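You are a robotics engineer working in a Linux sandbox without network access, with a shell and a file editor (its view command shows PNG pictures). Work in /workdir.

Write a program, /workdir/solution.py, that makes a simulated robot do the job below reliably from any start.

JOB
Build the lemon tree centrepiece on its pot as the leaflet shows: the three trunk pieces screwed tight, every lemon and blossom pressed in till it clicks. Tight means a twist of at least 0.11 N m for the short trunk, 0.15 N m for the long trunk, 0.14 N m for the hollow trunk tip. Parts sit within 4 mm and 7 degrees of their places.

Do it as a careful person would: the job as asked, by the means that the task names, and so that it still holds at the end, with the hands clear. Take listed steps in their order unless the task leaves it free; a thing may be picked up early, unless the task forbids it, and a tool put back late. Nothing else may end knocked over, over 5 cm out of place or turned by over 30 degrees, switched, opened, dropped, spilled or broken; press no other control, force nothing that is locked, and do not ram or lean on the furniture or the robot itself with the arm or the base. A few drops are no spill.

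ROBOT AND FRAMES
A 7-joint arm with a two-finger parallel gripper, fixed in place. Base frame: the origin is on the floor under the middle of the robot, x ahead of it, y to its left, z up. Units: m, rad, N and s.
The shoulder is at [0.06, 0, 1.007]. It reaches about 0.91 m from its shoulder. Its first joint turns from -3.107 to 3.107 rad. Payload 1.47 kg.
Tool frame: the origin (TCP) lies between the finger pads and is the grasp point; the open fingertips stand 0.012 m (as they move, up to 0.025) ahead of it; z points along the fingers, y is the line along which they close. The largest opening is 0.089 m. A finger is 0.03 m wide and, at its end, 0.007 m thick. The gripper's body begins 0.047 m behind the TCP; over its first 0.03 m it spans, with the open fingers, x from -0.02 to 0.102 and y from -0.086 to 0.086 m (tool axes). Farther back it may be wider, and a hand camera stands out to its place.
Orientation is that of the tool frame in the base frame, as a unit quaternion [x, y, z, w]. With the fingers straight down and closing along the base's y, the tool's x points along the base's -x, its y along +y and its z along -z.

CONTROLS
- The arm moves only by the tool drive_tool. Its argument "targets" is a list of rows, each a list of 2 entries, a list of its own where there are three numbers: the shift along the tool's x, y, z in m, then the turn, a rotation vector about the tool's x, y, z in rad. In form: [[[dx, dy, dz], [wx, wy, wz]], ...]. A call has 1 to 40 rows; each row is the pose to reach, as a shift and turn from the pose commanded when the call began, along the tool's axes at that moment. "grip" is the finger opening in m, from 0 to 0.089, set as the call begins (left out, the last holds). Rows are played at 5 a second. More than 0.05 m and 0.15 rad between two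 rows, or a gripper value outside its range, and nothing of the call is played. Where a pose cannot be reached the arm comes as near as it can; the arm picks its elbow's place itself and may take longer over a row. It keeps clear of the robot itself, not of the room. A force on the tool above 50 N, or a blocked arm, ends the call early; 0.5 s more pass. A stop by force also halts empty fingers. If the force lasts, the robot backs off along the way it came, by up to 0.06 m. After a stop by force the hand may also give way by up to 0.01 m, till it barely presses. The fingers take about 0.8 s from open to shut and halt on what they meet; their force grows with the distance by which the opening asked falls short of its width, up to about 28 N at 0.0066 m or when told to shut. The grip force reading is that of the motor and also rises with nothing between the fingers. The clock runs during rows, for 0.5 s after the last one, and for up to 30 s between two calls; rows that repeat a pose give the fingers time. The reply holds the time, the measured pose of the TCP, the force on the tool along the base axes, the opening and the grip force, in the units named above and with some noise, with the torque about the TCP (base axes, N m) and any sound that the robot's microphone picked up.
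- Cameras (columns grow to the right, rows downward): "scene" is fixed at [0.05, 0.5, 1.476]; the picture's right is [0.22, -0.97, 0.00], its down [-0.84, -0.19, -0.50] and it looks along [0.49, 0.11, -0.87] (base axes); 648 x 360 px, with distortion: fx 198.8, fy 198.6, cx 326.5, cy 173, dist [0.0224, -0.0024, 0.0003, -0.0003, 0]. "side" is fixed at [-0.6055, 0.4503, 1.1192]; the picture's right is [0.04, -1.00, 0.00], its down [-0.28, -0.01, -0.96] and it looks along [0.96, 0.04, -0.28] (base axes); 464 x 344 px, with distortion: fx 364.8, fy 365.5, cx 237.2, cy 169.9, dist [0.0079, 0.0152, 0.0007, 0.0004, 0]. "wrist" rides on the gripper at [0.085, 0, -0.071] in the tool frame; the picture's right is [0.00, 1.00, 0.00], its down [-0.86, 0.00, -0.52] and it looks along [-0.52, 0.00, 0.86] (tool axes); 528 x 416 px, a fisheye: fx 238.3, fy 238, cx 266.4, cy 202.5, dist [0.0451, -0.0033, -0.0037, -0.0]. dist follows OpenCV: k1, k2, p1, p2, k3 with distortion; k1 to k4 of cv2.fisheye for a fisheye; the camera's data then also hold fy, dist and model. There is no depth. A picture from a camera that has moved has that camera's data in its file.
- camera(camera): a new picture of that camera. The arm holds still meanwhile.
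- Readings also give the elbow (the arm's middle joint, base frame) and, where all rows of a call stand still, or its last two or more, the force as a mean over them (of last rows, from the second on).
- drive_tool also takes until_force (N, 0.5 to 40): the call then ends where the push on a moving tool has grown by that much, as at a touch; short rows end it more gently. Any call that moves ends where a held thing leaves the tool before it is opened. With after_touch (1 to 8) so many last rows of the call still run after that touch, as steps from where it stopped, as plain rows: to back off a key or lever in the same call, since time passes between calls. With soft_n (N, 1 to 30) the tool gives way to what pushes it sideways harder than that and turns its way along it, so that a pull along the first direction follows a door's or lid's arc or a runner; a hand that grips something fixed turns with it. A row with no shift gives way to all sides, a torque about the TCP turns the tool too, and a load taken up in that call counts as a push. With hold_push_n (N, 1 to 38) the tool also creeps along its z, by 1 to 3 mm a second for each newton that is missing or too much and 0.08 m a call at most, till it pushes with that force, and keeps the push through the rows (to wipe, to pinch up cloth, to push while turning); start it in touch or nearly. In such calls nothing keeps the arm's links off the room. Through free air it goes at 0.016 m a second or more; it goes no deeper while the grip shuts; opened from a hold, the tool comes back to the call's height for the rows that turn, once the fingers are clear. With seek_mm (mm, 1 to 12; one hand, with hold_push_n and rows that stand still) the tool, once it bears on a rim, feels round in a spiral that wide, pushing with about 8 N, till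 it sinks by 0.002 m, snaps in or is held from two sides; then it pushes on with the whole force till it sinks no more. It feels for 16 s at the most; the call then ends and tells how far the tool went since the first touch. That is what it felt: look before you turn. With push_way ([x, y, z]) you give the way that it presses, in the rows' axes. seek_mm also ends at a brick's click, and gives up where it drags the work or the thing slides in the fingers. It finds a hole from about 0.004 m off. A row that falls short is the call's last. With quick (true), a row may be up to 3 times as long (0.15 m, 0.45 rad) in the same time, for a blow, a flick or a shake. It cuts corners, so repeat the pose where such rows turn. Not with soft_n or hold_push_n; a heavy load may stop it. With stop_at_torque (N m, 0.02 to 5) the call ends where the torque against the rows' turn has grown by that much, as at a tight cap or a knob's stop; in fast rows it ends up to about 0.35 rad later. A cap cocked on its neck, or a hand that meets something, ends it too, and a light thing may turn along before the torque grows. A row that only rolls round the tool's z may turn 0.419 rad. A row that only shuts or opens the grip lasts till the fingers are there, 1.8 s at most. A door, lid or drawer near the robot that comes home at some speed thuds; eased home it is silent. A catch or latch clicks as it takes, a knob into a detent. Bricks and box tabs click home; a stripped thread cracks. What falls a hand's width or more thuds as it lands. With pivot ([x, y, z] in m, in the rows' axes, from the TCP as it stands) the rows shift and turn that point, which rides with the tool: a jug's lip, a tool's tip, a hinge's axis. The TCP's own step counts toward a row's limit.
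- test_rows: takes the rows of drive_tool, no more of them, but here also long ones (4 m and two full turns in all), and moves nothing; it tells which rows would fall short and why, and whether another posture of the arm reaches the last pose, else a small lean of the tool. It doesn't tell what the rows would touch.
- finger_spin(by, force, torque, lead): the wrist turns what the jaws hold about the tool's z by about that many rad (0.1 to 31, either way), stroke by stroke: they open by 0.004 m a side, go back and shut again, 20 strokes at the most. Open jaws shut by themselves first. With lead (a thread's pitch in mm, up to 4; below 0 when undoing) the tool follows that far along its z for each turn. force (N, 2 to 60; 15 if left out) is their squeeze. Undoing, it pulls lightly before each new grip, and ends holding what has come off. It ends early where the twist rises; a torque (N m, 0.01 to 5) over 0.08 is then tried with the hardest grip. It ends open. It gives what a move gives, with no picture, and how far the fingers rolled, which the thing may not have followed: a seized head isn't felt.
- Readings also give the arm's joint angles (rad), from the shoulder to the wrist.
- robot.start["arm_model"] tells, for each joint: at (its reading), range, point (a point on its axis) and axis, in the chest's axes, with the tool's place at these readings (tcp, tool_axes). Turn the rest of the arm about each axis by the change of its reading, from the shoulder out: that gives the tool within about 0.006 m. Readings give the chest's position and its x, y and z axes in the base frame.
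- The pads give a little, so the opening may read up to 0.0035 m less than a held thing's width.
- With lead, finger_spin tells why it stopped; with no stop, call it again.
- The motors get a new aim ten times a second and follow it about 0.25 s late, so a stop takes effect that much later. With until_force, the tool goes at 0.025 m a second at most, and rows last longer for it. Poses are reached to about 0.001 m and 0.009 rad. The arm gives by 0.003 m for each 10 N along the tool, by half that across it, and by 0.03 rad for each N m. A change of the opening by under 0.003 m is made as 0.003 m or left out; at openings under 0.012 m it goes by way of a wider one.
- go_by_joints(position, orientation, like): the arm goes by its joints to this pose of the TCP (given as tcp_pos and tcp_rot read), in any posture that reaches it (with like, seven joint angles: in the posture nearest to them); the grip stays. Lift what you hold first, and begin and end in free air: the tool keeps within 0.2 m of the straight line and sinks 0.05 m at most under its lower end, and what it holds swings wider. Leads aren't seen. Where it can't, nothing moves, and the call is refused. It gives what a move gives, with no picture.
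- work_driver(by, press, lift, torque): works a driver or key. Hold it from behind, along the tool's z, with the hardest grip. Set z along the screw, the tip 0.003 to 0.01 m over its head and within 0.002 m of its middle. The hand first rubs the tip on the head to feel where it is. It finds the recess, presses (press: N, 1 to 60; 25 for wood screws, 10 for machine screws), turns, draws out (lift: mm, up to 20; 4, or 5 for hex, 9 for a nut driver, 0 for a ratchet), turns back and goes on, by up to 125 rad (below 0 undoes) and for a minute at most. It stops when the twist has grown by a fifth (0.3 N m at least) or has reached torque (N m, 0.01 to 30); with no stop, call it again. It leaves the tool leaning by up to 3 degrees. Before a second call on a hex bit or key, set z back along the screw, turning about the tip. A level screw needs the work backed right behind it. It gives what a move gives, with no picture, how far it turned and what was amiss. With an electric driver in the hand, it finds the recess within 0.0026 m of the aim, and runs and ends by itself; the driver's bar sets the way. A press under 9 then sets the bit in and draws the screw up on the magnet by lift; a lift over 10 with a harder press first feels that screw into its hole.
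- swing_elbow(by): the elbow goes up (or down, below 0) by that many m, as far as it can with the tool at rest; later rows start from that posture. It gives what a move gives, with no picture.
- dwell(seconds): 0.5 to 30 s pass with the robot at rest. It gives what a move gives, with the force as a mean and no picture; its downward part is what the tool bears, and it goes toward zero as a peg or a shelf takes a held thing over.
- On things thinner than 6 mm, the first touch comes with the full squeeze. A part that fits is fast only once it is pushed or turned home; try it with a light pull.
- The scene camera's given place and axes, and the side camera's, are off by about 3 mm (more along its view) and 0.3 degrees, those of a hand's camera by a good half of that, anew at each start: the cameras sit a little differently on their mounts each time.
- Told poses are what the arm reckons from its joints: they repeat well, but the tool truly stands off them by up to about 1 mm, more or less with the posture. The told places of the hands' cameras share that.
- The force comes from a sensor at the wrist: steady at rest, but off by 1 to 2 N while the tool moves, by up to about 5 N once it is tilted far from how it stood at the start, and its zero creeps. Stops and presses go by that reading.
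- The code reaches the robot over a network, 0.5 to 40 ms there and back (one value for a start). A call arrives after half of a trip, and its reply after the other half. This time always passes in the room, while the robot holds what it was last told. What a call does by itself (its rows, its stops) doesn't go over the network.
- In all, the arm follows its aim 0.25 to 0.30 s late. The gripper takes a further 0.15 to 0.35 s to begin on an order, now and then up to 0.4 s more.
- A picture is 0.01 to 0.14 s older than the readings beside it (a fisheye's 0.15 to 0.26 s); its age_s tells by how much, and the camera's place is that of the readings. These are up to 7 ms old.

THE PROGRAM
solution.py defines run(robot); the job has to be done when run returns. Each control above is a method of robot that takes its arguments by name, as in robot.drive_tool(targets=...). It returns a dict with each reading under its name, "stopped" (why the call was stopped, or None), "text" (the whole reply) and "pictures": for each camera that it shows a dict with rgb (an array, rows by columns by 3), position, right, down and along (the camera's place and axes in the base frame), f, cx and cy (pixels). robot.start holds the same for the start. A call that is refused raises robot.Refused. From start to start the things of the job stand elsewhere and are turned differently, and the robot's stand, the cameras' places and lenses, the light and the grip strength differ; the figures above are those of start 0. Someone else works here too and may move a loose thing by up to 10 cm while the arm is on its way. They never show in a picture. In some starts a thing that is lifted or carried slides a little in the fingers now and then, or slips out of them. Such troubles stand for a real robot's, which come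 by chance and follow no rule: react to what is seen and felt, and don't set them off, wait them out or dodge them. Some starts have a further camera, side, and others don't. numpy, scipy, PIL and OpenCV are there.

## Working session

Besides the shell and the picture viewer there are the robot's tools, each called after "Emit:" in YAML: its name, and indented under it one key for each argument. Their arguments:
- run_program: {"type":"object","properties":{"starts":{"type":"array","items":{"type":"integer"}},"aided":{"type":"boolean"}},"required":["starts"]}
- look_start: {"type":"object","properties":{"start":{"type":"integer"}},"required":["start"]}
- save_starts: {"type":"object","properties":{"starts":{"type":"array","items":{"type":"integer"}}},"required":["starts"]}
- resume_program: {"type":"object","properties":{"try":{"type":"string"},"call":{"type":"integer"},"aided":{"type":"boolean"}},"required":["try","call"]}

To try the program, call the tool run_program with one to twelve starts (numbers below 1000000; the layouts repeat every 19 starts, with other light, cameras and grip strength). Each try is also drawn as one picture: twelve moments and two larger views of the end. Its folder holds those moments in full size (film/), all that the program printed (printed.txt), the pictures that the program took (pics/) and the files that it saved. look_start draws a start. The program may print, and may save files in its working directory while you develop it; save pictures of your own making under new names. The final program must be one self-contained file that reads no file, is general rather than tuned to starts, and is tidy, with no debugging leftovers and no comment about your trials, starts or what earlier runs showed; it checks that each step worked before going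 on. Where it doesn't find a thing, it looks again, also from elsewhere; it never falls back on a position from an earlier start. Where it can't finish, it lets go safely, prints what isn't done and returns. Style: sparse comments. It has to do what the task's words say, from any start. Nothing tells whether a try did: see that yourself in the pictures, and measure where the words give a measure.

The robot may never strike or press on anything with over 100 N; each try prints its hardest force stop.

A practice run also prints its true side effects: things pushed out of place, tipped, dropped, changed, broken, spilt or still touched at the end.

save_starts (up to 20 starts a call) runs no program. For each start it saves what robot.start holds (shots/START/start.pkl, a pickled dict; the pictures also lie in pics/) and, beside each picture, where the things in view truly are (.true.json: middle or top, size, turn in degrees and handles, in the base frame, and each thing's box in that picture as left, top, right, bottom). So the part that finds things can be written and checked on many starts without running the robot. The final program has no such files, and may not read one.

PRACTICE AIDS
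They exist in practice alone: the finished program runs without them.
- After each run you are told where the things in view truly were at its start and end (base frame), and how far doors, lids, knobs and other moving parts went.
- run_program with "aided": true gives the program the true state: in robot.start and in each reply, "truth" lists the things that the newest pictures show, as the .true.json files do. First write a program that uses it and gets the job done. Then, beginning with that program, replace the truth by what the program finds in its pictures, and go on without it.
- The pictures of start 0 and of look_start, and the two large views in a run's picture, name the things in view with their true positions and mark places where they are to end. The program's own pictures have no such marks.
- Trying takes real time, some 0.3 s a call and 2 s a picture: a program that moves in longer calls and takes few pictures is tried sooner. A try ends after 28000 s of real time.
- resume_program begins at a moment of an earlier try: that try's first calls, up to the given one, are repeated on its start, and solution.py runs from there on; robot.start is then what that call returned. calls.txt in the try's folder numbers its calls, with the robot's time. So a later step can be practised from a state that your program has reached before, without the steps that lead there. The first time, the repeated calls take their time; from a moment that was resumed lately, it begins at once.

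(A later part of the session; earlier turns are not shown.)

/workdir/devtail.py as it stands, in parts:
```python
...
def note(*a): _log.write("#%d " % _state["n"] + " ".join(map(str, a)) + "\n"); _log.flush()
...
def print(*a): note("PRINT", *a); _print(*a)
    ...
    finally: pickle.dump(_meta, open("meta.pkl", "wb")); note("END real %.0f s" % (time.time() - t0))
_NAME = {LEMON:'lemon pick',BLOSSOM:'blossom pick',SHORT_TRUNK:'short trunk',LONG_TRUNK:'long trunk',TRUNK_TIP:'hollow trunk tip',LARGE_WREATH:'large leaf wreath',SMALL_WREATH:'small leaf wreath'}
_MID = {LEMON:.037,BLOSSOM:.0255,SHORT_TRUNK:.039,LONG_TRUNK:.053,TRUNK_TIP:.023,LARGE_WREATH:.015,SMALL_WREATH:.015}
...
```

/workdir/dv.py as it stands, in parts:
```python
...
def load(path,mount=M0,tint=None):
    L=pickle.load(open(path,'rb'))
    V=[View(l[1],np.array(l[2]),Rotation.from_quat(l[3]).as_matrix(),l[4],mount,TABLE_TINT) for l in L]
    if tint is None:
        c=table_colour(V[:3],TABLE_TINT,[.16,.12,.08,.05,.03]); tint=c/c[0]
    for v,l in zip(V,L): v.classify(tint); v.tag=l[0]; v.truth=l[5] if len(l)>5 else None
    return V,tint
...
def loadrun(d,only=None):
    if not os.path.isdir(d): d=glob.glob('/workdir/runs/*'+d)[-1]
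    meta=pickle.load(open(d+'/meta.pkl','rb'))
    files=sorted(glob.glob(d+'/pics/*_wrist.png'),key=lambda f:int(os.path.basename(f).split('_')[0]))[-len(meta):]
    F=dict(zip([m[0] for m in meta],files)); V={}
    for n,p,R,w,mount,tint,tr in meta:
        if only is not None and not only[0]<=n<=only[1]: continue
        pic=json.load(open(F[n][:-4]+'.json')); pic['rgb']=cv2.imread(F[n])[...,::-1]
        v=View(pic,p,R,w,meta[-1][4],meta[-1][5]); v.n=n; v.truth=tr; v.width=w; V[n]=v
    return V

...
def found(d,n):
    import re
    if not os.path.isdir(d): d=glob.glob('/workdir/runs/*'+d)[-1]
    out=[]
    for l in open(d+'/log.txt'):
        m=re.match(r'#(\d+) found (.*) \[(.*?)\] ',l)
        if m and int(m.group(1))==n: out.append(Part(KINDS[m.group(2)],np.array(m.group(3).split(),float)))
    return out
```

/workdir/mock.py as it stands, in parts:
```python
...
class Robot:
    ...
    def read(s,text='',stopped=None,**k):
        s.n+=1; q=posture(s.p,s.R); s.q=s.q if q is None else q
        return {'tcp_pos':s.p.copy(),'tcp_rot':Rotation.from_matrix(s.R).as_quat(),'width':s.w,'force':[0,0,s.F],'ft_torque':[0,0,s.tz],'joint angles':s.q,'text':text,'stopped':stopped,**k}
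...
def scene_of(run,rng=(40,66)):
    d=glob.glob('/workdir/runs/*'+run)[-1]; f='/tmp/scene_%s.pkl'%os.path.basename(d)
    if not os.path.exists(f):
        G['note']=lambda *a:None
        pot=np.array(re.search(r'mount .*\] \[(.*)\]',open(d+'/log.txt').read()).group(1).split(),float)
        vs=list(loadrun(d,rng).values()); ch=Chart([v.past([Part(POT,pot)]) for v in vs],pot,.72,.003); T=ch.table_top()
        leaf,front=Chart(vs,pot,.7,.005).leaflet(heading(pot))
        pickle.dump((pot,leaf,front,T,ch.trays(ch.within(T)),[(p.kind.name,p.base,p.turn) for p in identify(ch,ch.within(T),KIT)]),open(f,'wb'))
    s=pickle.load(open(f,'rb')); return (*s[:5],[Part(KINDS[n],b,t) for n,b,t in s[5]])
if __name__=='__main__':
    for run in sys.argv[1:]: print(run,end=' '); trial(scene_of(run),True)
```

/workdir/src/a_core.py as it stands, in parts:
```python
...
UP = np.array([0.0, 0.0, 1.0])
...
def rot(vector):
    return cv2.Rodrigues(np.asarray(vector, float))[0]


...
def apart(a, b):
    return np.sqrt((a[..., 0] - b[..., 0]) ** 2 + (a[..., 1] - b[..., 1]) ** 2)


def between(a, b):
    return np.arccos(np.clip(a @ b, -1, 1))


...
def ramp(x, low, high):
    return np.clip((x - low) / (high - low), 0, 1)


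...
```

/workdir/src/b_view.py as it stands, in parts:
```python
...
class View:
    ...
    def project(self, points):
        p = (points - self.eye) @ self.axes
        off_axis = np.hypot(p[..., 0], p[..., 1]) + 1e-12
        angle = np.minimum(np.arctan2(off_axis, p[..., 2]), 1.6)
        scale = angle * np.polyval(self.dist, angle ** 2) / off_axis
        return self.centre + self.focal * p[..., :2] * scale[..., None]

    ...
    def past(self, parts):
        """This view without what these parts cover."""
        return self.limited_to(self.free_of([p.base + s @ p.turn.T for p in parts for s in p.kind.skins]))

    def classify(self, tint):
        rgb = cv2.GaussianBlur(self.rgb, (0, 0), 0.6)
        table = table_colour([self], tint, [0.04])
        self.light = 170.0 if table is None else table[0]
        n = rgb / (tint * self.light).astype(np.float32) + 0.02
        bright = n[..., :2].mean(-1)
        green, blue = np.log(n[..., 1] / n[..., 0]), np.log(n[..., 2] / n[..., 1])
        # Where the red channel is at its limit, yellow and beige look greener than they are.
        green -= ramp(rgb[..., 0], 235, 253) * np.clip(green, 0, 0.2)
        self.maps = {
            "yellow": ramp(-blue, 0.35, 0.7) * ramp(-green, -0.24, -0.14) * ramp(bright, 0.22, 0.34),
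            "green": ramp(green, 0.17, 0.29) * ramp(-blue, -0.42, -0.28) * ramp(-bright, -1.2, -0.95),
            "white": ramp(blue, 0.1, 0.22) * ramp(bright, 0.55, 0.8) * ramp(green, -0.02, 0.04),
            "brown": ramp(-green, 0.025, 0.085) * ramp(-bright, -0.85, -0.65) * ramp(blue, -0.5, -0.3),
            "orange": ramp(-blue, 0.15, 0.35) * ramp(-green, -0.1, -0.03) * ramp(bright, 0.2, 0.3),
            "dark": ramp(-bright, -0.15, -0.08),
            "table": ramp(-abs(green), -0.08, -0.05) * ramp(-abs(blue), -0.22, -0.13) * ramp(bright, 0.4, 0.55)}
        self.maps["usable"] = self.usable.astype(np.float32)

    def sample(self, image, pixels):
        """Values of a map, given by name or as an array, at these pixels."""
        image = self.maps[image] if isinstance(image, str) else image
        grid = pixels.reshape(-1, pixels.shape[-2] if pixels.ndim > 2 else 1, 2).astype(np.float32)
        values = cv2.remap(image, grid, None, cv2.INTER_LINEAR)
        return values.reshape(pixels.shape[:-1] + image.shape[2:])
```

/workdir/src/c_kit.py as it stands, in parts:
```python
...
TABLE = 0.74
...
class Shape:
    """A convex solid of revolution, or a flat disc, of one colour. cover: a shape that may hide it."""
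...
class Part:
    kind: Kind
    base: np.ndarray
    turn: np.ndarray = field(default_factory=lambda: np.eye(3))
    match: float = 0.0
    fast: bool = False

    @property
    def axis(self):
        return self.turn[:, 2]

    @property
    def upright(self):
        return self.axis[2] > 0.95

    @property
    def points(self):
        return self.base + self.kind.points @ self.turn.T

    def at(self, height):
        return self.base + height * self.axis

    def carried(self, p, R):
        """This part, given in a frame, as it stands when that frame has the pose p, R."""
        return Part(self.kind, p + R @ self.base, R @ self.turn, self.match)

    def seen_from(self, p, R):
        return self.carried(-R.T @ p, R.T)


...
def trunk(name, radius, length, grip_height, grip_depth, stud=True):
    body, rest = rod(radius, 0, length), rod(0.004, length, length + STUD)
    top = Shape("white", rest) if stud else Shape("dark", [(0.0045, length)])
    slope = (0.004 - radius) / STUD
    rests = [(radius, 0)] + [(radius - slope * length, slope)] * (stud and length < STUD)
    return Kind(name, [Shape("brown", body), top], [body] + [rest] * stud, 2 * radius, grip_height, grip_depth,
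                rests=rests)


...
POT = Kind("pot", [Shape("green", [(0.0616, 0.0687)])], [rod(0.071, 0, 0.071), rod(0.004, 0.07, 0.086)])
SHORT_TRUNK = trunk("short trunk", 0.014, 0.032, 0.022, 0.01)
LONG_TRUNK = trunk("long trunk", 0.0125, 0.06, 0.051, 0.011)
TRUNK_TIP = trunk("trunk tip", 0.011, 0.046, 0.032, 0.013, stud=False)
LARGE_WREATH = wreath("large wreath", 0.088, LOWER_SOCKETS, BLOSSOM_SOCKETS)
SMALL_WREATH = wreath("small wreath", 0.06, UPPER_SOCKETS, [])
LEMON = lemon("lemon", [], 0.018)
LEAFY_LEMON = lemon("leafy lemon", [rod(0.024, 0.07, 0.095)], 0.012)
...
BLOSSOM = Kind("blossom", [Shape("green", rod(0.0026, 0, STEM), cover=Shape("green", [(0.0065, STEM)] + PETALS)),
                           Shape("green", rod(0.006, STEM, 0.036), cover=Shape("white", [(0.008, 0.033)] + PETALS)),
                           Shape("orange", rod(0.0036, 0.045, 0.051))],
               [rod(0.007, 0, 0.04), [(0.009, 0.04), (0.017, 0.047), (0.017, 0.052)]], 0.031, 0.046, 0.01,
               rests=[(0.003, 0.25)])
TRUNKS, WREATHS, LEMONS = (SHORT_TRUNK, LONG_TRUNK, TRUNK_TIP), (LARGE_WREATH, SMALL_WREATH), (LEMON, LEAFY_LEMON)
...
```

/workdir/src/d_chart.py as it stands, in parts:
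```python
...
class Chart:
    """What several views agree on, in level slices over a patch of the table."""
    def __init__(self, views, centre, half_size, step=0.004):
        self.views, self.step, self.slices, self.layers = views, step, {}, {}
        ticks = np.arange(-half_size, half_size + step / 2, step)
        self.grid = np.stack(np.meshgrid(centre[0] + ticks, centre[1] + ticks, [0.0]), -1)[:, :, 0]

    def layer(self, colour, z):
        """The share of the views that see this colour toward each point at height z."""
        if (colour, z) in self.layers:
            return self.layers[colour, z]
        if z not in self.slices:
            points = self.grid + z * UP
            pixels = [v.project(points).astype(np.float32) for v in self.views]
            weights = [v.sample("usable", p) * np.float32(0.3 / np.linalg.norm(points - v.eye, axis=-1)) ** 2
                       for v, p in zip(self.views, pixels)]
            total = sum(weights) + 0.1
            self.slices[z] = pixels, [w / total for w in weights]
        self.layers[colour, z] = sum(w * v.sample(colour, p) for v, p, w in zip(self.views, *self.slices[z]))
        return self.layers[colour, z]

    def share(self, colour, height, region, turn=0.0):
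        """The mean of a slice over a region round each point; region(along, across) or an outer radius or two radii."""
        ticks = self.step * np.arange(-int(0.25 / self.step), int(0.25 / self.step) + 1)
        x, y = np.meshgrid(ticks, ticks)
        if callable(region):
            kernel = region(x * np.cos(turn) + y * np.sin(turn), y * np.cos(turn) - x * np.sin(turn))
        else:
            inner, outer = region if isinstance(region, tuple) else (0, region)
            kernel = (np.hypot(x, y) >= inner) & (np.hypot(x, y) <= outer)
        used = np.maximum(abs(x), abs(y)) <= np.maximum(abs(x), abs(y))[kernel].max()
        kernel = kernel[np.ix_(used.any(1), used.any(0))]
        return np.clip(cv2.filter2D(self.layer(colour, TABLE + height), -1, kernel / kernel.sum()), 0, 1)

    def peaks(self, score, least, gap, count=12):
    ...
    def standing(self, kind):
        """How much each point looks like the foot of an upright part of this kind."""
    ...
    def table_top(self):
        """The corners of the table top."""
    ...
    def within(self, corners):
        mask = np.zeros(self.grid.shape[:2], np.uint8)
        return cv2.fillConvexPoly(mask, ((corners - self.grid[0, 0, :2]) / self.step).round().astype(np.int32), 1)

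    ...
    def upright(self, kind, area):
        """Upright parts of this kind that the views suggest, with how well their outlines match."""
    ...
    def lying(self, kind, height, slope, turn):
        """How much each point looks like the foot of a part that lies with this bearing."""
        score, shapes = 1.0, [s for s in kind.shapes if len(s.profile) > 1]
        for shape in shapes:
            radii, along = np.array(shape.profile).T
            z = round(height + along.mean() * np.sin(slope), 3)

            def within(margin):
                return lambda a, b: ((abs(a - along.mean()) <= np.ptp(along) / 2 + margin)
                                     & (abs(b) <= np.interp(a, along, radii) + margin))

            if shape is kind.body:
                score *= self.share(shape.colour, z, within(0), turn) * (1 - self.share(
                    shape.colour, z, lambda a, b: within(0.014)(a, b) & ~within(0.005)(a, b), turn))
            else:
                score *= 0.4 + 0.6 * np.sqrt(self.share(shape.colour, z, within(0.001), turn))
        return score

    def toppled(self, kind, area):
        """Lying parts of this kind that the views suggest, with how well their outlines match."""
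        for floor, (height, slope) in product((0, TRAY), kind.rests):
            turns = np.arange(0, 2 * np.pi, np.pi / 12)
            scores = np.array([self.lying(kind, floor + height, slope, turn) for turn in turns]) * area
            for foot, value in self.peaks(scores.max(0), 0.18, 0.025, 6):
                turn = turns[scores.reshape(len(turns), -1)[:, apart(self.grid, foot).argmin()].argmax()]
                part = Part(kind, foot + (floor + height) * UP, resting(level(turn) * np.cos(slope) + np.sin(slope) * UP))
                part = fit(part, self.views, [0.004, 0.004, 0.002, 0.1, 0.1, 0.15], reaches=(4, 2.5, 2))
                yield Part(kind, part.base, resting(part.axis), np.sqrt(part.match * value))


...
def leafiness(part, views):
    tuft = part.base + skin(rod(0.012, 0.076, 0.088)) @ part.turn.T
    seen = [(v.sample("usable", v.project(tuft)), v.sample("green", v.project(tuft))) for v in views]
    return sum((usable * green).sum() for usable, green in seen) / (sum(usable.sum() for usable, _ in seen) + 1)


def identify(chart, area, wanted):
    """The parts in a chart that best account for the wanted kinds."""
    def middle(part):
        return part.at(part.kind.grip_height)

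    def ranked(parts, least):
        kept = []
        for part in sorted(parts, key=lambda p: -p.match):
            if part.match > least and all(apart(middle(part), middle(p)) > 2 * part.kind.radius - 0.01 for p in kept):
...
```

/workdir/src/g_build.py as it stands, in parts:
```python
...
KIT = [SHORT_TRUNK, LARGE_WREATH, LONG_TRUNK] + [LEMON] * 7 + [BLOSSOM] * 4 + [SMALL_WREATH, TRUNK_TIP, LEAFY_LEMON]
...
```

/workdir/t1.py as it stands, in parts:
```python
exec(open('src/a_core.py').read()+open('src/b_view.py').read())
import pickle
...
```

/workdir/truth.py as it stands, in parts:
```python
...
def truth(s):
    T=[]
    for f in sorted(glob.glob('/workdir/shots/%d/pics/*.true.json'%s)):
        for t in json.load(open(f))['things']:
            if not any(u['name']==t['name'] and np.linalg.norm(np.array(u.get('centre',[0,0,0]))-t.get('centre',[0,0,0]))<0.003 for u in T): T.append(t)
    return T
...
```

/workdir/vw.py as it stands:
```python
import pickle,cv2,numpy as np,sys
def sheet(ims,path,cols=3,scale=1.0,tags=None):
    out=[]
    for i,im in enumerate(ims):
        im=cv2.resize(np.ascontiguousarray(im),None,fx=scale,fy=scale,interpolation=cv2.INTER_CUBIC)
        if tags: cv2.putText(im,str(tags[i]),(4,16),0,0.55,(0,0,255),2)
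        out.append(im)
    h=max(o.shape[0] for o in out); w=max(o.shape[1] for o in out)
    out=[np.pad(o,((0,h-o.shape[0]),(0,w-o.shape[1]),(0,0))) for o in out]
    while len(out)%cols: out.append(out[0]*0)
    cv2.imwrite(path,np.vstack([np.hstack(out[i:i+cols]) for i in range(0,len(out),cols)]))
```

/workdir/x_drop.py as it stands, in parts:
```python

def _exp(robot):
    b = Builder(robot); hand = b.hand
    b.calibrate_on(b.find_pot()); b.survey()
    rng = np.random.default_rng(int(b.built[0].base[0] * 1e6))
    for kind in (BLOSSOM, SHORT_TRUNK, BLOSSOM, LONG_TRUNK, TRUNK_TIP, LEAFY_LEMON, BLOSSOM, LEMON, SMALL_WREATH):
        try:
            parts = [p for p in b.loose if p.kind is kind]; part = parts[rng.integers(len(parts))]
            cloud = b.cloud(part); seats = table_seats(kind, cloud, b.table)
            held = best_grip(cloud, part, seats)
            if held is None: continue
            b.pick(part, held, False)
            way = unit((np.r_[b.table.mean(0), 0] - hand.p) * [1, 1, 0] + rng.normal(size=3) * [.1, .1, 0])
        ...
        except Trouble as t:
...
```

View /workdir/v/a.png

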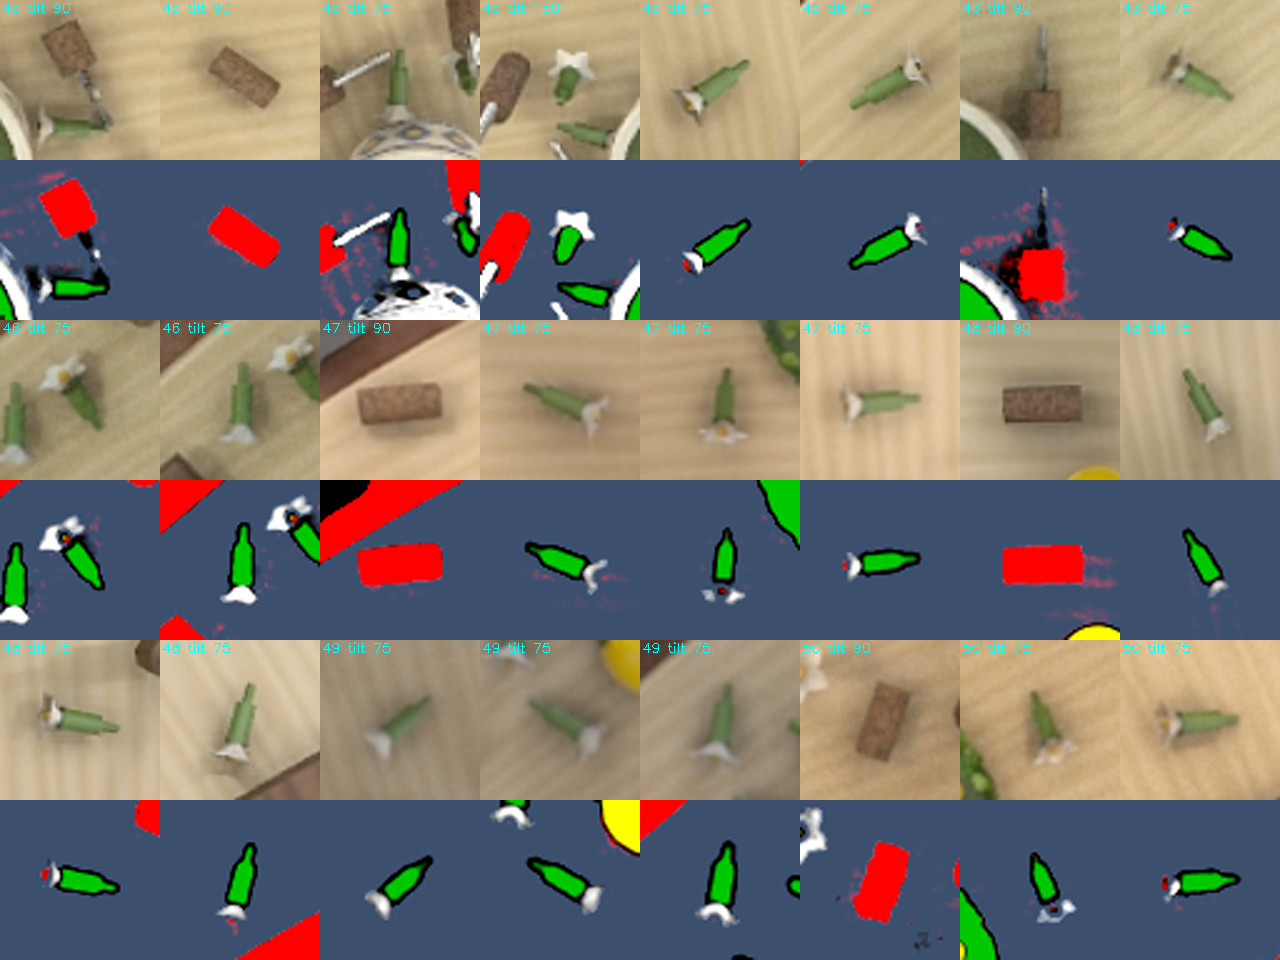

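```bash
cd /workdir
cat > ev.py <<'E'
"""Checks identify() on the surveys of earlier runs against the truth."""
import sys,re,time,builtins
import dv
from dv import *
G=dv.__dict__; G['note']=lambda *a:None; builtins.mm=lambda v:np.round(np.asarray(v)*1e3,1)
NAME={LEMON:'lemon pick',LEAFY_LEMON:'lemon pick',BLOSSOM:'blossom pick',SHORT_TRUNK:'short trunk',LONG_TRUNK:'long trunk',TRUNK_TIP:'hollow trunk tip',LARGE_WREATH:'large leaf wreath',SMALL_WREATH:'small leaf wreath'}
KIND={v:k for k,v in NAME.items() if k is not LEAFY_LEMON}
MID={LEMON:.037,LEAFY_LEMON:.037,BLOSSOM:.0255,SHORT_TRUNK:.039,LONG_TRUNK:.053,TRUNK_TIP:.023,LARGE_WREATH:.015,SMALL_WREATH:.015}
def surveys(d):
    return [int(n) for n in re.findall(r'#(\d+) tree',open(d+'/log.txt').read())]
def scene(d,n):
    meta=pickle.load(open(d+'/meta.pkl','rb')); ns=surveys(d); prev=max([m for m in ns if m<n],default=0)
    ms=[]
    for m in reversed([m for m in meta if prev<m[0]<=n]):
        if m[1][2]<1.04 or len(ms)==(9 if prev==0 else 13): break
        ms.append(m[0])
    V=list(loadrun(d,(min(ms),n)).values())
    pot=np.array(re.search(r'mount .*\] \[(.*)\]',open(d+'/log.txt').read()).group(1).split(),float)
    T={}
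    for v in V:
        for t in v.truth or []:
            if t['centre'][2]>.7: T[t['name'],tuple(np.round(t['centre'],2))]=t
    T=[t for i,t in enumerate(T.values()) if all(np.linalg.norm(np.subtract(t['centre'],u['centre']))>.008 for u in list(T.values())[:i])]
    built=[Part(POT,pot)]; loose=[]
    for t in T:
        k=KIND[t['name']]; c=np.array(t['centre'])
        if apart(c,pot)<.08 and c[2]>.82 and t['tilt']<10: built.append(Part(k,c-MID[k]*UP,rot(np.radians(t['yaw'])*UP)))
        else: loose.append(t)
    return V,built,loose
def nearest(p,T):
    c=p.at(MID[p.kind]); U=[t for t in T if t['name']==NAME[p.kind]]
    if not U: return None,1
    t=min(U,key=lambda t:np.linalg.norm(c-t['centre'])); return t,np.linalg.norm(c-t['centre'])
def chart_of(V,built):
    ch=Chart([v.past(built) for v in V],built[0].base,.72,.003); return ch,ch.within(ch.table_top())
def check(d,n):
    V,built,T=scene(d,n); t0=time.time(); ch,area=chart_of(V,built); wanted=list(KIT)
    for p in built[1:]: wanted.remove(p.kind)
    F=identify(ch,area,wanted); out=[]; used=[]
    for p in F:
        t,e=nearest(p,T); tilt=np.degrees(between(p.axis,UP)); ok=e<.009 and abs(tilt-t['tilt'])<25
        if ok: used.append(t)
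        if p.kind is LEAFY_LEMON: 
            if ok: out.append('LEAFY?')
        elif not ok: out.append('FALSE %s %s %.2f e%.0f'%(p.kind.name,'up' if p.upright else 'ly',p.match,e*1e3))
        elif not p.upright: out.append('%s~%.2f/%.0f'%(p.kind.name[:7],p.match,e*1e3))
    out+=['MISS %s t%d %s'%(t['name'],t['tilt'],t['centre']) for t in T if t not in used]
    if not any(p.kind is LEAFY_LEMON for p in F) and LEAFY_LEMON in wanted: out.append('MISS leafy')
    print(os.path.basename(d),n,len(V),'%.0fs'%(time.time()-t0),'; '.join(out),flush=True)
if __name__=='__main__':
    for a in sys.argv[1:]:
        pat,_,which=a.partition(':')
        for d in sorted(glob.glob('/workdir/runs/'+pat+'*')):
            ns=surveys(d)
            for n in ([ns[int(i)] for i in which.split(',') if int(i)<len(ns)] if which else ns): check(d,n)
E
python3 - <<'E'
def sub(f,a,b,n=1):
    s=open(f).read(); assert s.count(a)>=1,(f,a); open(f,'w').write(s.replace(a,b,n))
sub('src/b_view.py','''            "brown":''','''            "steel": ramp(blue, 0.06, 0.16) * ramp(green, -0.03, 0.03) * ramp(bright, 0.2, 0.3),
            "brown":''')
sub('src/c_kit.py','Shape("white", rest)','Shape("steel", rest)')
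sub('src/d_chart.py','''        score, shapes = 1.0, [s for s in kind.shapes if len(s.profile) > 1]
        for shape in shapes:''','''        score, shapes = 1.0, [kind.body, kind.body.cover] if kind is BLOSSOM else kind.shapes
        for shape in (s for s in shapes if len(s.profile) > 1):''')
E
cat > /tmp/a.py <<'E'
from ev import *
for d,i in [(d,-1) for d in sorted(glob.glob('/workdir/runs/023*'))]+[('/workdir/runs/021_start42',1),('/workdir/runs/021_start38',0),('/workdir/runs/021_start43',0)]:
    V,built,T=scene(d,surveys(d)[i]); ch,area=chart_of(V,built); print(d[-11:],len(V))
    for k in (BLOSSOM,)+TRUNKS:
        o=[]
        for how,gen in (('U',ch.upright),('L',ch.toppled)):
            t0=time.time()
            for p in sorted(gen(k,area),key=lambda p:-p.match)[:7]:
                t,e=nearest(p,T); ok=e<.009 and abs(np.degrees(between(p.axis,UP))-t['tilt'])<25
                if p.match>.25 or ok: o.append(('%s%.2f' if ok else '(%s%.2f)')%(how,p.match))
        print('  ',k.name[:5],[t['tilt'] for t in T if t['name']==NAME[k]],' '.join(o))
print(time.time()-t0)
E
time python3 -c "exec(open('/tmp/a.py').read())"
```

```text
023_start45 13
   bloss [75, 180, 75, 75] L0.49 L0.45 L0.41 (L0.35) L0.28 (L0.26) (L0.25)
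   short [90] (U0.61) (U0.39) (U0.28) L0.67 L0.64 L0.39 (L0.38) (L0.37) L0.32 (L0.32)
   long  [0] U0.67 (L0.44) (L0.25)
   trunk [90] (U0.58) (U0.32) (U0.28) L0.69 L0.67 (L0.48) (L0.48) (L0.36) (L0.33) (L0.31)
023_start46 13
   bloss [75, 75, 0, 75] U0.46 L0.53 L0.52 L0.47 L0.31 (L0.28) (L0.27)
   short [90] (U0.63) (U0.47) (U0.35) L0.51 L0.44 (L0.33) (L0.30) (L0.30) (L0.30) (L0.28)
   long  [0] U0.70 (U0.48) (L0.41) (L0.33) (L0.29) (L0.29)
   trunk [0] U0.74 (U0.63) (U0.27) (U0.25) (L0.50) (L0.39) (L0.36) (L0.36) (L0.36) (L0.34) (L0.34)
023_start47 13
   bloss [75, 75, 0, 75] U0.40 L0.48 L0.44 L0.20
   short [0] U0.73 (U0.67) (U0.28) (U0.27) (U0.26) (U0.25) (L0.32) (L0.32) (L0.31) (L0.31) (L0.30) (L0.30) (L0.30)
   long  [0] U0.74 (U0.26) (L0.38) (L0.26)
   trunk [90] (U0.65) (U0.38) (U0.30) (U0.29) (U0.27) (U0.25) L0.76 L0.76 (L0.39) (L0.38) (L0.37) (L0.37) (L0.36)
023_start48 13
   bloss [75, 75, 0, 75] U0.48 L0.51 L0.48 L0.41 L0.27
   short [0] U0.73 (U0.66) (U0.31) (U0.30) (L0.33) (L0.30) (L0.29) (L0.29) (L0.29) (L0.28) (L0.27)
   long  [0] U0.73 (U0.26) (L0.37) (L0.25)
   trunk [90] (U0.65) (U0.43) (U0.31) (U0.29) (U0.27) L0.80 L0.80 (L0.40) (L0.37) (L0.37) (L0.36) (L0.35)
023_start49 13
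   bloss [75, 0, 75, 75] U0.37 L0.53 L0.42 L0.42 (L0.25)
   short [0] (U0.65) U0.59 (U0.28) (U0.28) (L0.33) (L0.32) (L0.31) (L0.29) (L0.28) (L0.27) (L0.26)
   long  [0] U0.68 (L0.28)
   trunk [] (U0.66) (U0.31) (U0.27) (L0.43) (L0.42) (L0.39) (L0.37) (L0.36) (L0.35) (L0.32)
023_start50 13
   bloss [75, 75, 0, 75] U0.36 L0.44 L0.44 (L0.29)
   short [0] U0.69 (U0.61) (U0.31) (U0.28) (U0.25) (L0.31) (L0.30) (L0.28) (L0.28) (L0.27) (L0.27) (L0.27)
   long  [0] U0.67 (U0.29) (L0.38) (L0.31)
   trunk [90] (U0.60) (U0.43) (U0.32) (U0.30) L0.80 L0.77 (L0.45) (L0.44) (L0.36) (L0.34) (L0.34)
021_start42 9
   bloss [0, 0, 0, 0] U0.53 U0.51 U0.45 U0.44
   short [] (U0.30) (U0.27) (U0.26) (L0.28) (L0.25)
   long  [] (L0.27) (L0.26)
   trunk [90] (U0.30) (U0.26) (U0.25) L0.80 L0.75 (L0.43) (L0.43) (L0.43) (L0.37) (L0.34)
021_start38 9
   bloss [0, 0, 0, 0] U0.40 U0.38 U0.37 U0.29 (L0.25)
   short [0] U0.69 (U0.63) (U0.53) (U0.26) (U0.26) (U0.25) (L0.38) (L0.36) (L0.31) (L0.29) (L0.28) (L0.27) (L0.27)
   long  [0] U0.68 (U0.52) (L0.30)
   trunk [0] U0.74 (U0.64) (U0.36) (U0.27) (L0.38) (L0.38) (L0.38) (L0.36) (L0.36) (L0.35) (L0.35)
021_start43 9
   bloss [0, 0, 0, 0] U0.46 U0.39 U0.39 U0.32 (L0.28) (L0.26) (L0.25)
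   short [0] U0.65 (U0.61) (U0.39) (U0.26) (U0.26) (L0.34) (L0.33) (L0.33) (L0.29) (L0.29) (L0.29) (L0.28)
   long  [0] U0.66 (U0.38) (L0.28)
   trunk [0] U0.65 (U0.57) (U0.31) (L0.45) (L0.41) (L0.38) (L0.36) (L0.35) (L0.35) (L0.33)
1.5652790069580078
real	2m13.918s
user	2m15.606s
sys	0m2.207s
```

```bash
cd /workdir && cat > /tmp/a.py <<'E'
from ev import *
rows=[]
for s,P in ((47,(.562,.495,.749)),(50,(.359,.198,.749)),(50,(.407,-.305,.749)),(45,(.481,.296,.749))):
    d='/workdir/runs/023_start%d'%s; V,built,T=scene(d,surveys(d)[-1]); P=np.array(P); ims=[]
    ch,area=chart_of(V,built); i=np.unravel_index(apart(ch.grid,P).argmin(),area.shape)
    print(s,area[i],[(p.base.round(3),round(p.match,2)) for p in ch.toppled(BLOSSOM,area*0+(apart(ch.grid,P)<.05))])
    for v in ch.views:
        c=v.project(P)
        if 30<c[0]<498 and 30<c[1]<386:
            x,y=c.astype(int); im=bgr(v); im[~v.usable]//=2; ims.append(cv2.resize(im[y-30:y+30,x-30:x+30],None,fx=2,fy=2,interpolation=cv2.INTER_CUBIC))
    ims=ims[:9]; ims+=[ims[0]*0]*(9-len(ims))
    L=np.stack([ch.layer(c,TABLE+z)[i[0]-20:i[0]+20,i[1]-20:i[1]+20] for c,z in (('white',.013),('green',.009),('brown',.009))],-1)
    rows.append(np.hstack(ims+[cv2.resize((L*255).astype(np.uint8),(120,120))]))
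cv2.imwrite('v/a.png',np.vstack(rows))
E
python3 -c "exec(open('/tmp/a.py').read())"
```

```text
47 1 [(array([0.581, 0.509, 0.742]), np.float32(0.29)), (array([0.61 , 0.505, 0.743]), np.float32(0.2)), (array([0.595, 0.484, 0.743]), np.float32(0.23)), (array([0.599, 0.459, 0.743]), np.float32(0.15)), (array([0.607, 0.488, 0.761]), np.float32(0.11)), (array([0.607, 0.516, 0.761]), np.float32(0.1))]
50 1 [(array([0.357, 0.221, 0.742]), np.float32(0.44)), (array([0.359, 0.174, 0.743]), np.float32(0.25)), (array([0.342, 0.206, 0.743]), np.float32(0.15)), (array([0.383, 0.209, 0.743]), np.float32(0.08)), (array([0.375, 0.182, 0.743]), np.float32(0.14)), (array([0.35 , 0.222, 0.758]), np.float32(0.21)), (array([0.373, 0.211, 0.761]), np.float32(0.1))]
50 1 [(array([ 0.387, -0.295,  0.742]), np.float32(0.44)), (array([ 0.429, -0.317,  0.743]), np.float32(0.29)), (array([ 0.393, -0.318,  0.743]), np.float32(0.18)), (array([ 0.414, -0.284,  0.743]), np.float32(0.15)), (array([ 0.412, -0.335,  0.743]), np.float32(0.1)), (array([ 0.382, -0.29 ,  0.761]), np.float32(0.16))]
45 1 [(array([0.473, 0.318, 0.743]), np.float32(0.28)), (array([0.494, 0.277, 0.742]), np.float32(0.41)), (array([0.476, 0.265, 0.743]), np.float32(0.17)), (array([0.463, 0.291, 0.743]), np.float32(0.17)), (array([0.495, 0.313, 0.742]), np.float32(0.16)), (array([0.437, 0.282, 0.743]), np.float32(0.17)), (array([0.465, 0.265, 0.762]), np.float32(0.24)), (array([0.449, 0.282, 0.762]), np.float32(0.21)), (array([0.457, 0.314, 0.761]), np.float32(0.12))]
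```

View /workdir/v/a.png

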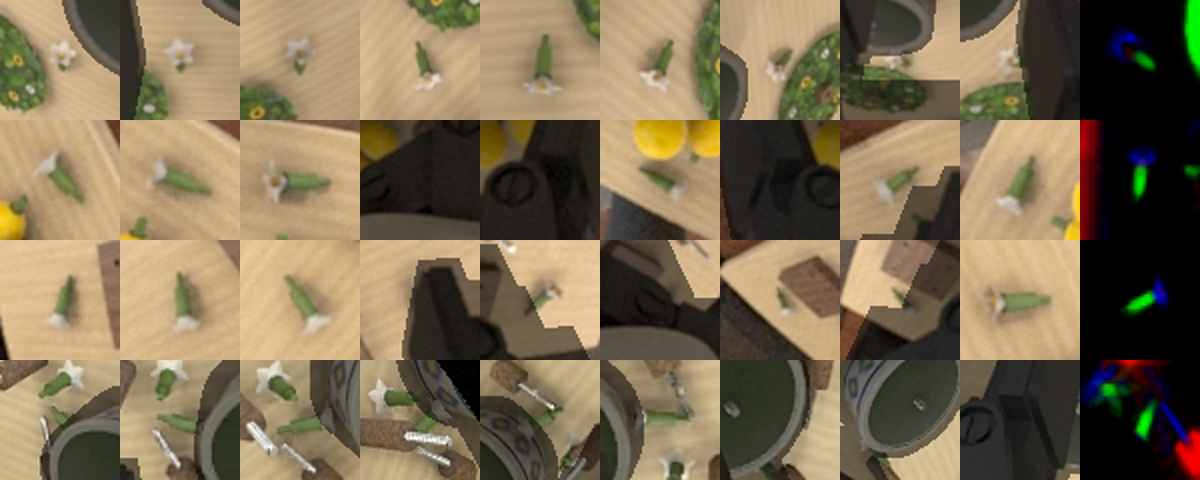

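```bash
cd /workdir && cat > ed.py <<'E'
def sub(f,a,b,n=1):
    f='/workdir/src/'+f if not f.startswith('/') else f
    s=open(f).read(); assert s.count(a)>=1,(f,a); open(f,'w').write(s.replace(a,b,n))
def cut(f,a,b,new):
    f='/workdir/src/'+f if not f.startswith('/') else f
    s=open(f).read(); i=s.index(a); j=s.index(b,i) if b else len(s); open(f,'w').write(s[:i]+new+s[j:])
E
python3 - <<'E'
from ed import *
f='d_chart.py'
sub(f,'self.views, self.step, self.slices, self.layers = views, step, {}, {}','self.views, self.step, self.layers = views, step, {}')
cut(f,'        if (colour, z) in self.layers:','    def share(','''        if (colour, z) not in self.layers:
            points, votes, total = self.grid[::4, ::4] + z * UP, 0, 0.1
            for view in self.views:
                coarse = np.dstack([view.project(points), 0.09 / ((points - view.eye) ** 2).sum(-1)])
                fine = cv2.warpAffine(coarse.astype(np.float32), 4 * np.eye(2, 3), self.grid.shape[:2])
                weight = view.sample("usable", fine[..., :2]) * fine[..., 2]
                votes, total = votes + weight * view.sample(colour, fine[..., :2]), total + weight
            self.layers[colour, z] = votes / total
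        return self.layers[colour, z]

''')
sub(f,'self.peaks(scores.max(0), 0.18, 0.025, 6)','self.peaks(scores.max(0), 0.18, 0.018, 10)')
cut(f,'def identify(',None,'''def identify(chart, area, wanted, false_alarms=()):
    """The parts in a chart that best account for the wanted kinds."""
    def ranked(parts, least):
        kept = []
        for part in sorted(parts, key=lambda p: -p.match):
            if part.match > least and all(apart(part.middle, p.middle) > max(1.5 * part.kind.radius, 0.03) for p in kept):
                kept.append(part)
        return kept

    def toppled(kind, taken):
        free = area * np.all([area] + [apart(chart.grid, p.base) > p.kind.radius for p in taken], axis=0)
        return [p for p in chart.toppled(kind, free)
                if all(p.kind is not q.kind or apart(p.middle, q.middle) > 0.015 for q in false_alarms)]

    def best(kind, count, least, sure):
        parts = ranked(chart.upright(kind, area), least) if count else []
        certain = [p for p in parts if p.match > sure]
        if len(certain) < count and kind.rests:
            parts = ranked(parts + toppled(kind, certain + found), least)
        return parts[:count]

    def best_set(choices):
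        sets = [[p for p in parts if p] for parts in product(*(ranked(c, 0.35)[:4] + [None] for c in choices))]
        return max((s for s in sets if all(apart(a.middle, b.middle) > 0.02 for a, b in combinations(s, 2))),
                   key=lambda s: sum(p.match for p in s))

    found = []
    for kind in WREATHS:
        found += best(kind, wanted.count(kind), 0.35, 0.35)
    count = wanted.count(LEMON) + wanted.count(LEAFY_LEMON)
    lemons = best(LEMON, count, 0.42, 0.6)
    if lemons: note("leaves", np.round([leafiness(p, chart.views) for p in lemons], 2))  # DEV
    leafy = max(lemons, key=lambda p: leafiness(p, chart.views), default=None)
    if leafy and (len(lemons) == count or leafiness(leafy, chart.views) > 0.15):
        leafy.kind = LEAFY_LEMON
    found += lemons
    found += best(BLOSSOM, wanted.count(BLOSSOM), 0.2, 0.26)
    kinds = [kind for kind in TRUNKS if kind in wanted]
    choices = [list(chart.upright(kind, area)) for kind in kinds]
    if sum(p.match > 0.57 for p in best_set(choices)) < len(kinds):
        choices = [parts + toppled(kind, found) for parts, kind in zip(choices, kinds)]
    return found + best_set(choices)
''')
sub('c_kit.py','''    def at(self, height):''','''    @property
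    def middle(self):
        return self.base + self.turn @ self.kind.body.points.mean(0)

    def at(self, height):''')
E
time python3 ev.py 023:-1 021_start42:1 021_start39:1 021:0 018:0
```

```text
023_start45 348 13 17s lemon~0.63/5; blossom~0.49/5; blossom~0.45/5; blossom~0.41/4; FALSE blossom ly 0.35 e542; short t~0.67/4; trunk t~0.69/4; MISS blossom pick t180 [0.445, 0.261, 0.765]
023_start46 347 13 17s lemon~0.66/2; lemon~0.63/2; lemon~0.53/1; blossom~0.53/2; blossom~0.52/2; blossom~0.47/2; short t~0.51/2
023_start47 366 13 18s FALSE lemon ly 0.63 e117; blossom~0.48/3; blossom~0.44/2; FALSE blossom ly 0.26 e215; trunk t~0.76/2; MISS blossom pick t75 [0.562, 0.495, 0.749]; MISS leafy
023_start48 361 13 17s lemon~0.65/3; lemon~0.60/1; blossom~0.51/3; blossom~0.48/1; blossom~0.41/1; trunk t~0.80/1
023_start49 363 13 17s LEAFY?; lemon~0.67/1; FALSE lemon ly 0.65 e138; lemon~0.61/2; lemon~0.57/3; blossom~0.53/2; blossom~0.42/1; blossom~0.42/4; FALSE trunk tip ly 0.43 e1000
023_start50 345 13 17s LEAFY?; lemon~0.61/2; lemon~0.56/1; FALSE lemon ly 0.55 e92; blossom~0.44/3; blossom~0.44/2; FALSE blossom ly 0.29 e127; trunk t~0.80/2; MISS blossom pick t75 [0.703, -0.23, 0.749]
021_start42 538 9 5s lemon~0.65/3; trunk t~0.80/1
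021_start39 431 9 3s lemon~0.69/3
021_start38 66 9 2s 
021_start39 66 9 4s 
021_start41 66 9 2s 
021_start42 66 9 2s 
021_start43 66 9 2s 
021_start44 66 9 15s FALSE blossom ly 0.28 e290; MISS blossom pick t0 [0.39, -0.159, 0.765]
real	2m21.815s
user	2m27.460s
sys	0m3.985s
```

```bash
cd /workdir && cat > /tmp/a.py <<'E'
from ev import *
rows=[]
def row(ch,P,h=30):
    ims=[]
    for v in sorted(ch.views,key=lambda v:np.linalg.norm(v.eye-P)):
        c=v.project(P)
        if h<c[0]<528-h and h<c[1]<416-h:
            x,y=c.astype(int); im=bgr(v); im[~v.usable]//=2; ims.append(cv2.resize(im[y-h:y+h,x-h:x+h],(140,140),interpolation=cv2.INTER_CUBIC))
    ims=ims[:8]; ims+=[ims[0]*0]*(8-len(ims)); rows.append(np.hstack(ims))
for s,i,P in (('023_start50',-1,(.703,-.23,.749)),('021_start44',0,(.39,-.159,.765))):
    d='/workdir/runs/'+s; V,built,T=scene(d,surveys(d)[i]); P=np.array(P); ch,area=chart_of(V,built); m=apart(ch.grid,P)<.04
    print(s,[(p.base.round(3),round(float(p.match),2)) for p in list(ch.toppled(BLOSSOM,m))[:3]+list(ch.upright(BLOSSOM,m))],(ch.standing(BLOSSOM)*m).max()); row(ch,P)
for s in (45,46,47,48,49,50):
    d='/workdir/runs/023_start%d'%s; V,built,T=scene(d,surveys(d)[-1]); ch,area=chart_of(V,built)
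    for p in identify(ch,area,[LEMON]*7+[LEAFY_LEMON]):
        if nearest(p,T)[1]>.02:
            print(s,p.kind.name,p.base,p.axis,p.match,leafiness(p,ch.views)); row(ch,p.middle,50)
cv2.imwrite('v/a.png',np.vstack(rows))
E
python3 -c "exec(open('/tmp/a.py').read())"
```

```text
023_start50 [(array([ 0.726, -0.232,  0.742]), 0.3), (array([ 0.718, -0.216,  0.743]), 0.13), (array([ 0.719, -0.244,  0.742]), 0.14)] 0.016132247
021_start44 [(array([ 0.388, -0.16 ,  0.74 ]), 0.25)] 0.31191042
45 leafy lemon [0.2164 0.7241 0.7641] [ 0.6623  0.7484 -0.0352] 0.6246943 0.34732524
46 leafy lemon [0.0273 0.7563 0.7635] [ 0.6184  0.7846 -0.0453] 0.6403407 0.22722049
47 lemon [0.148  0.6621 0.7629] [ 0.0814  0.9964 -0.0245] 0.63201886 0.019930346
48 leafy lemon [0.5329 0.4865 0.7643] [ 0.5807  0.813  -0.0433] 0.70535916 0.2943935
49 lemon [0.6661 0.4145 0.763 ] [-0.1766  0.9836 -0.0371] 0.6525558 0.015590657
50 lemon [0.487  0.5872 0.7637] [-0.8211  0.5695 -0.037 ] 0.54976636 0.0093133645
```

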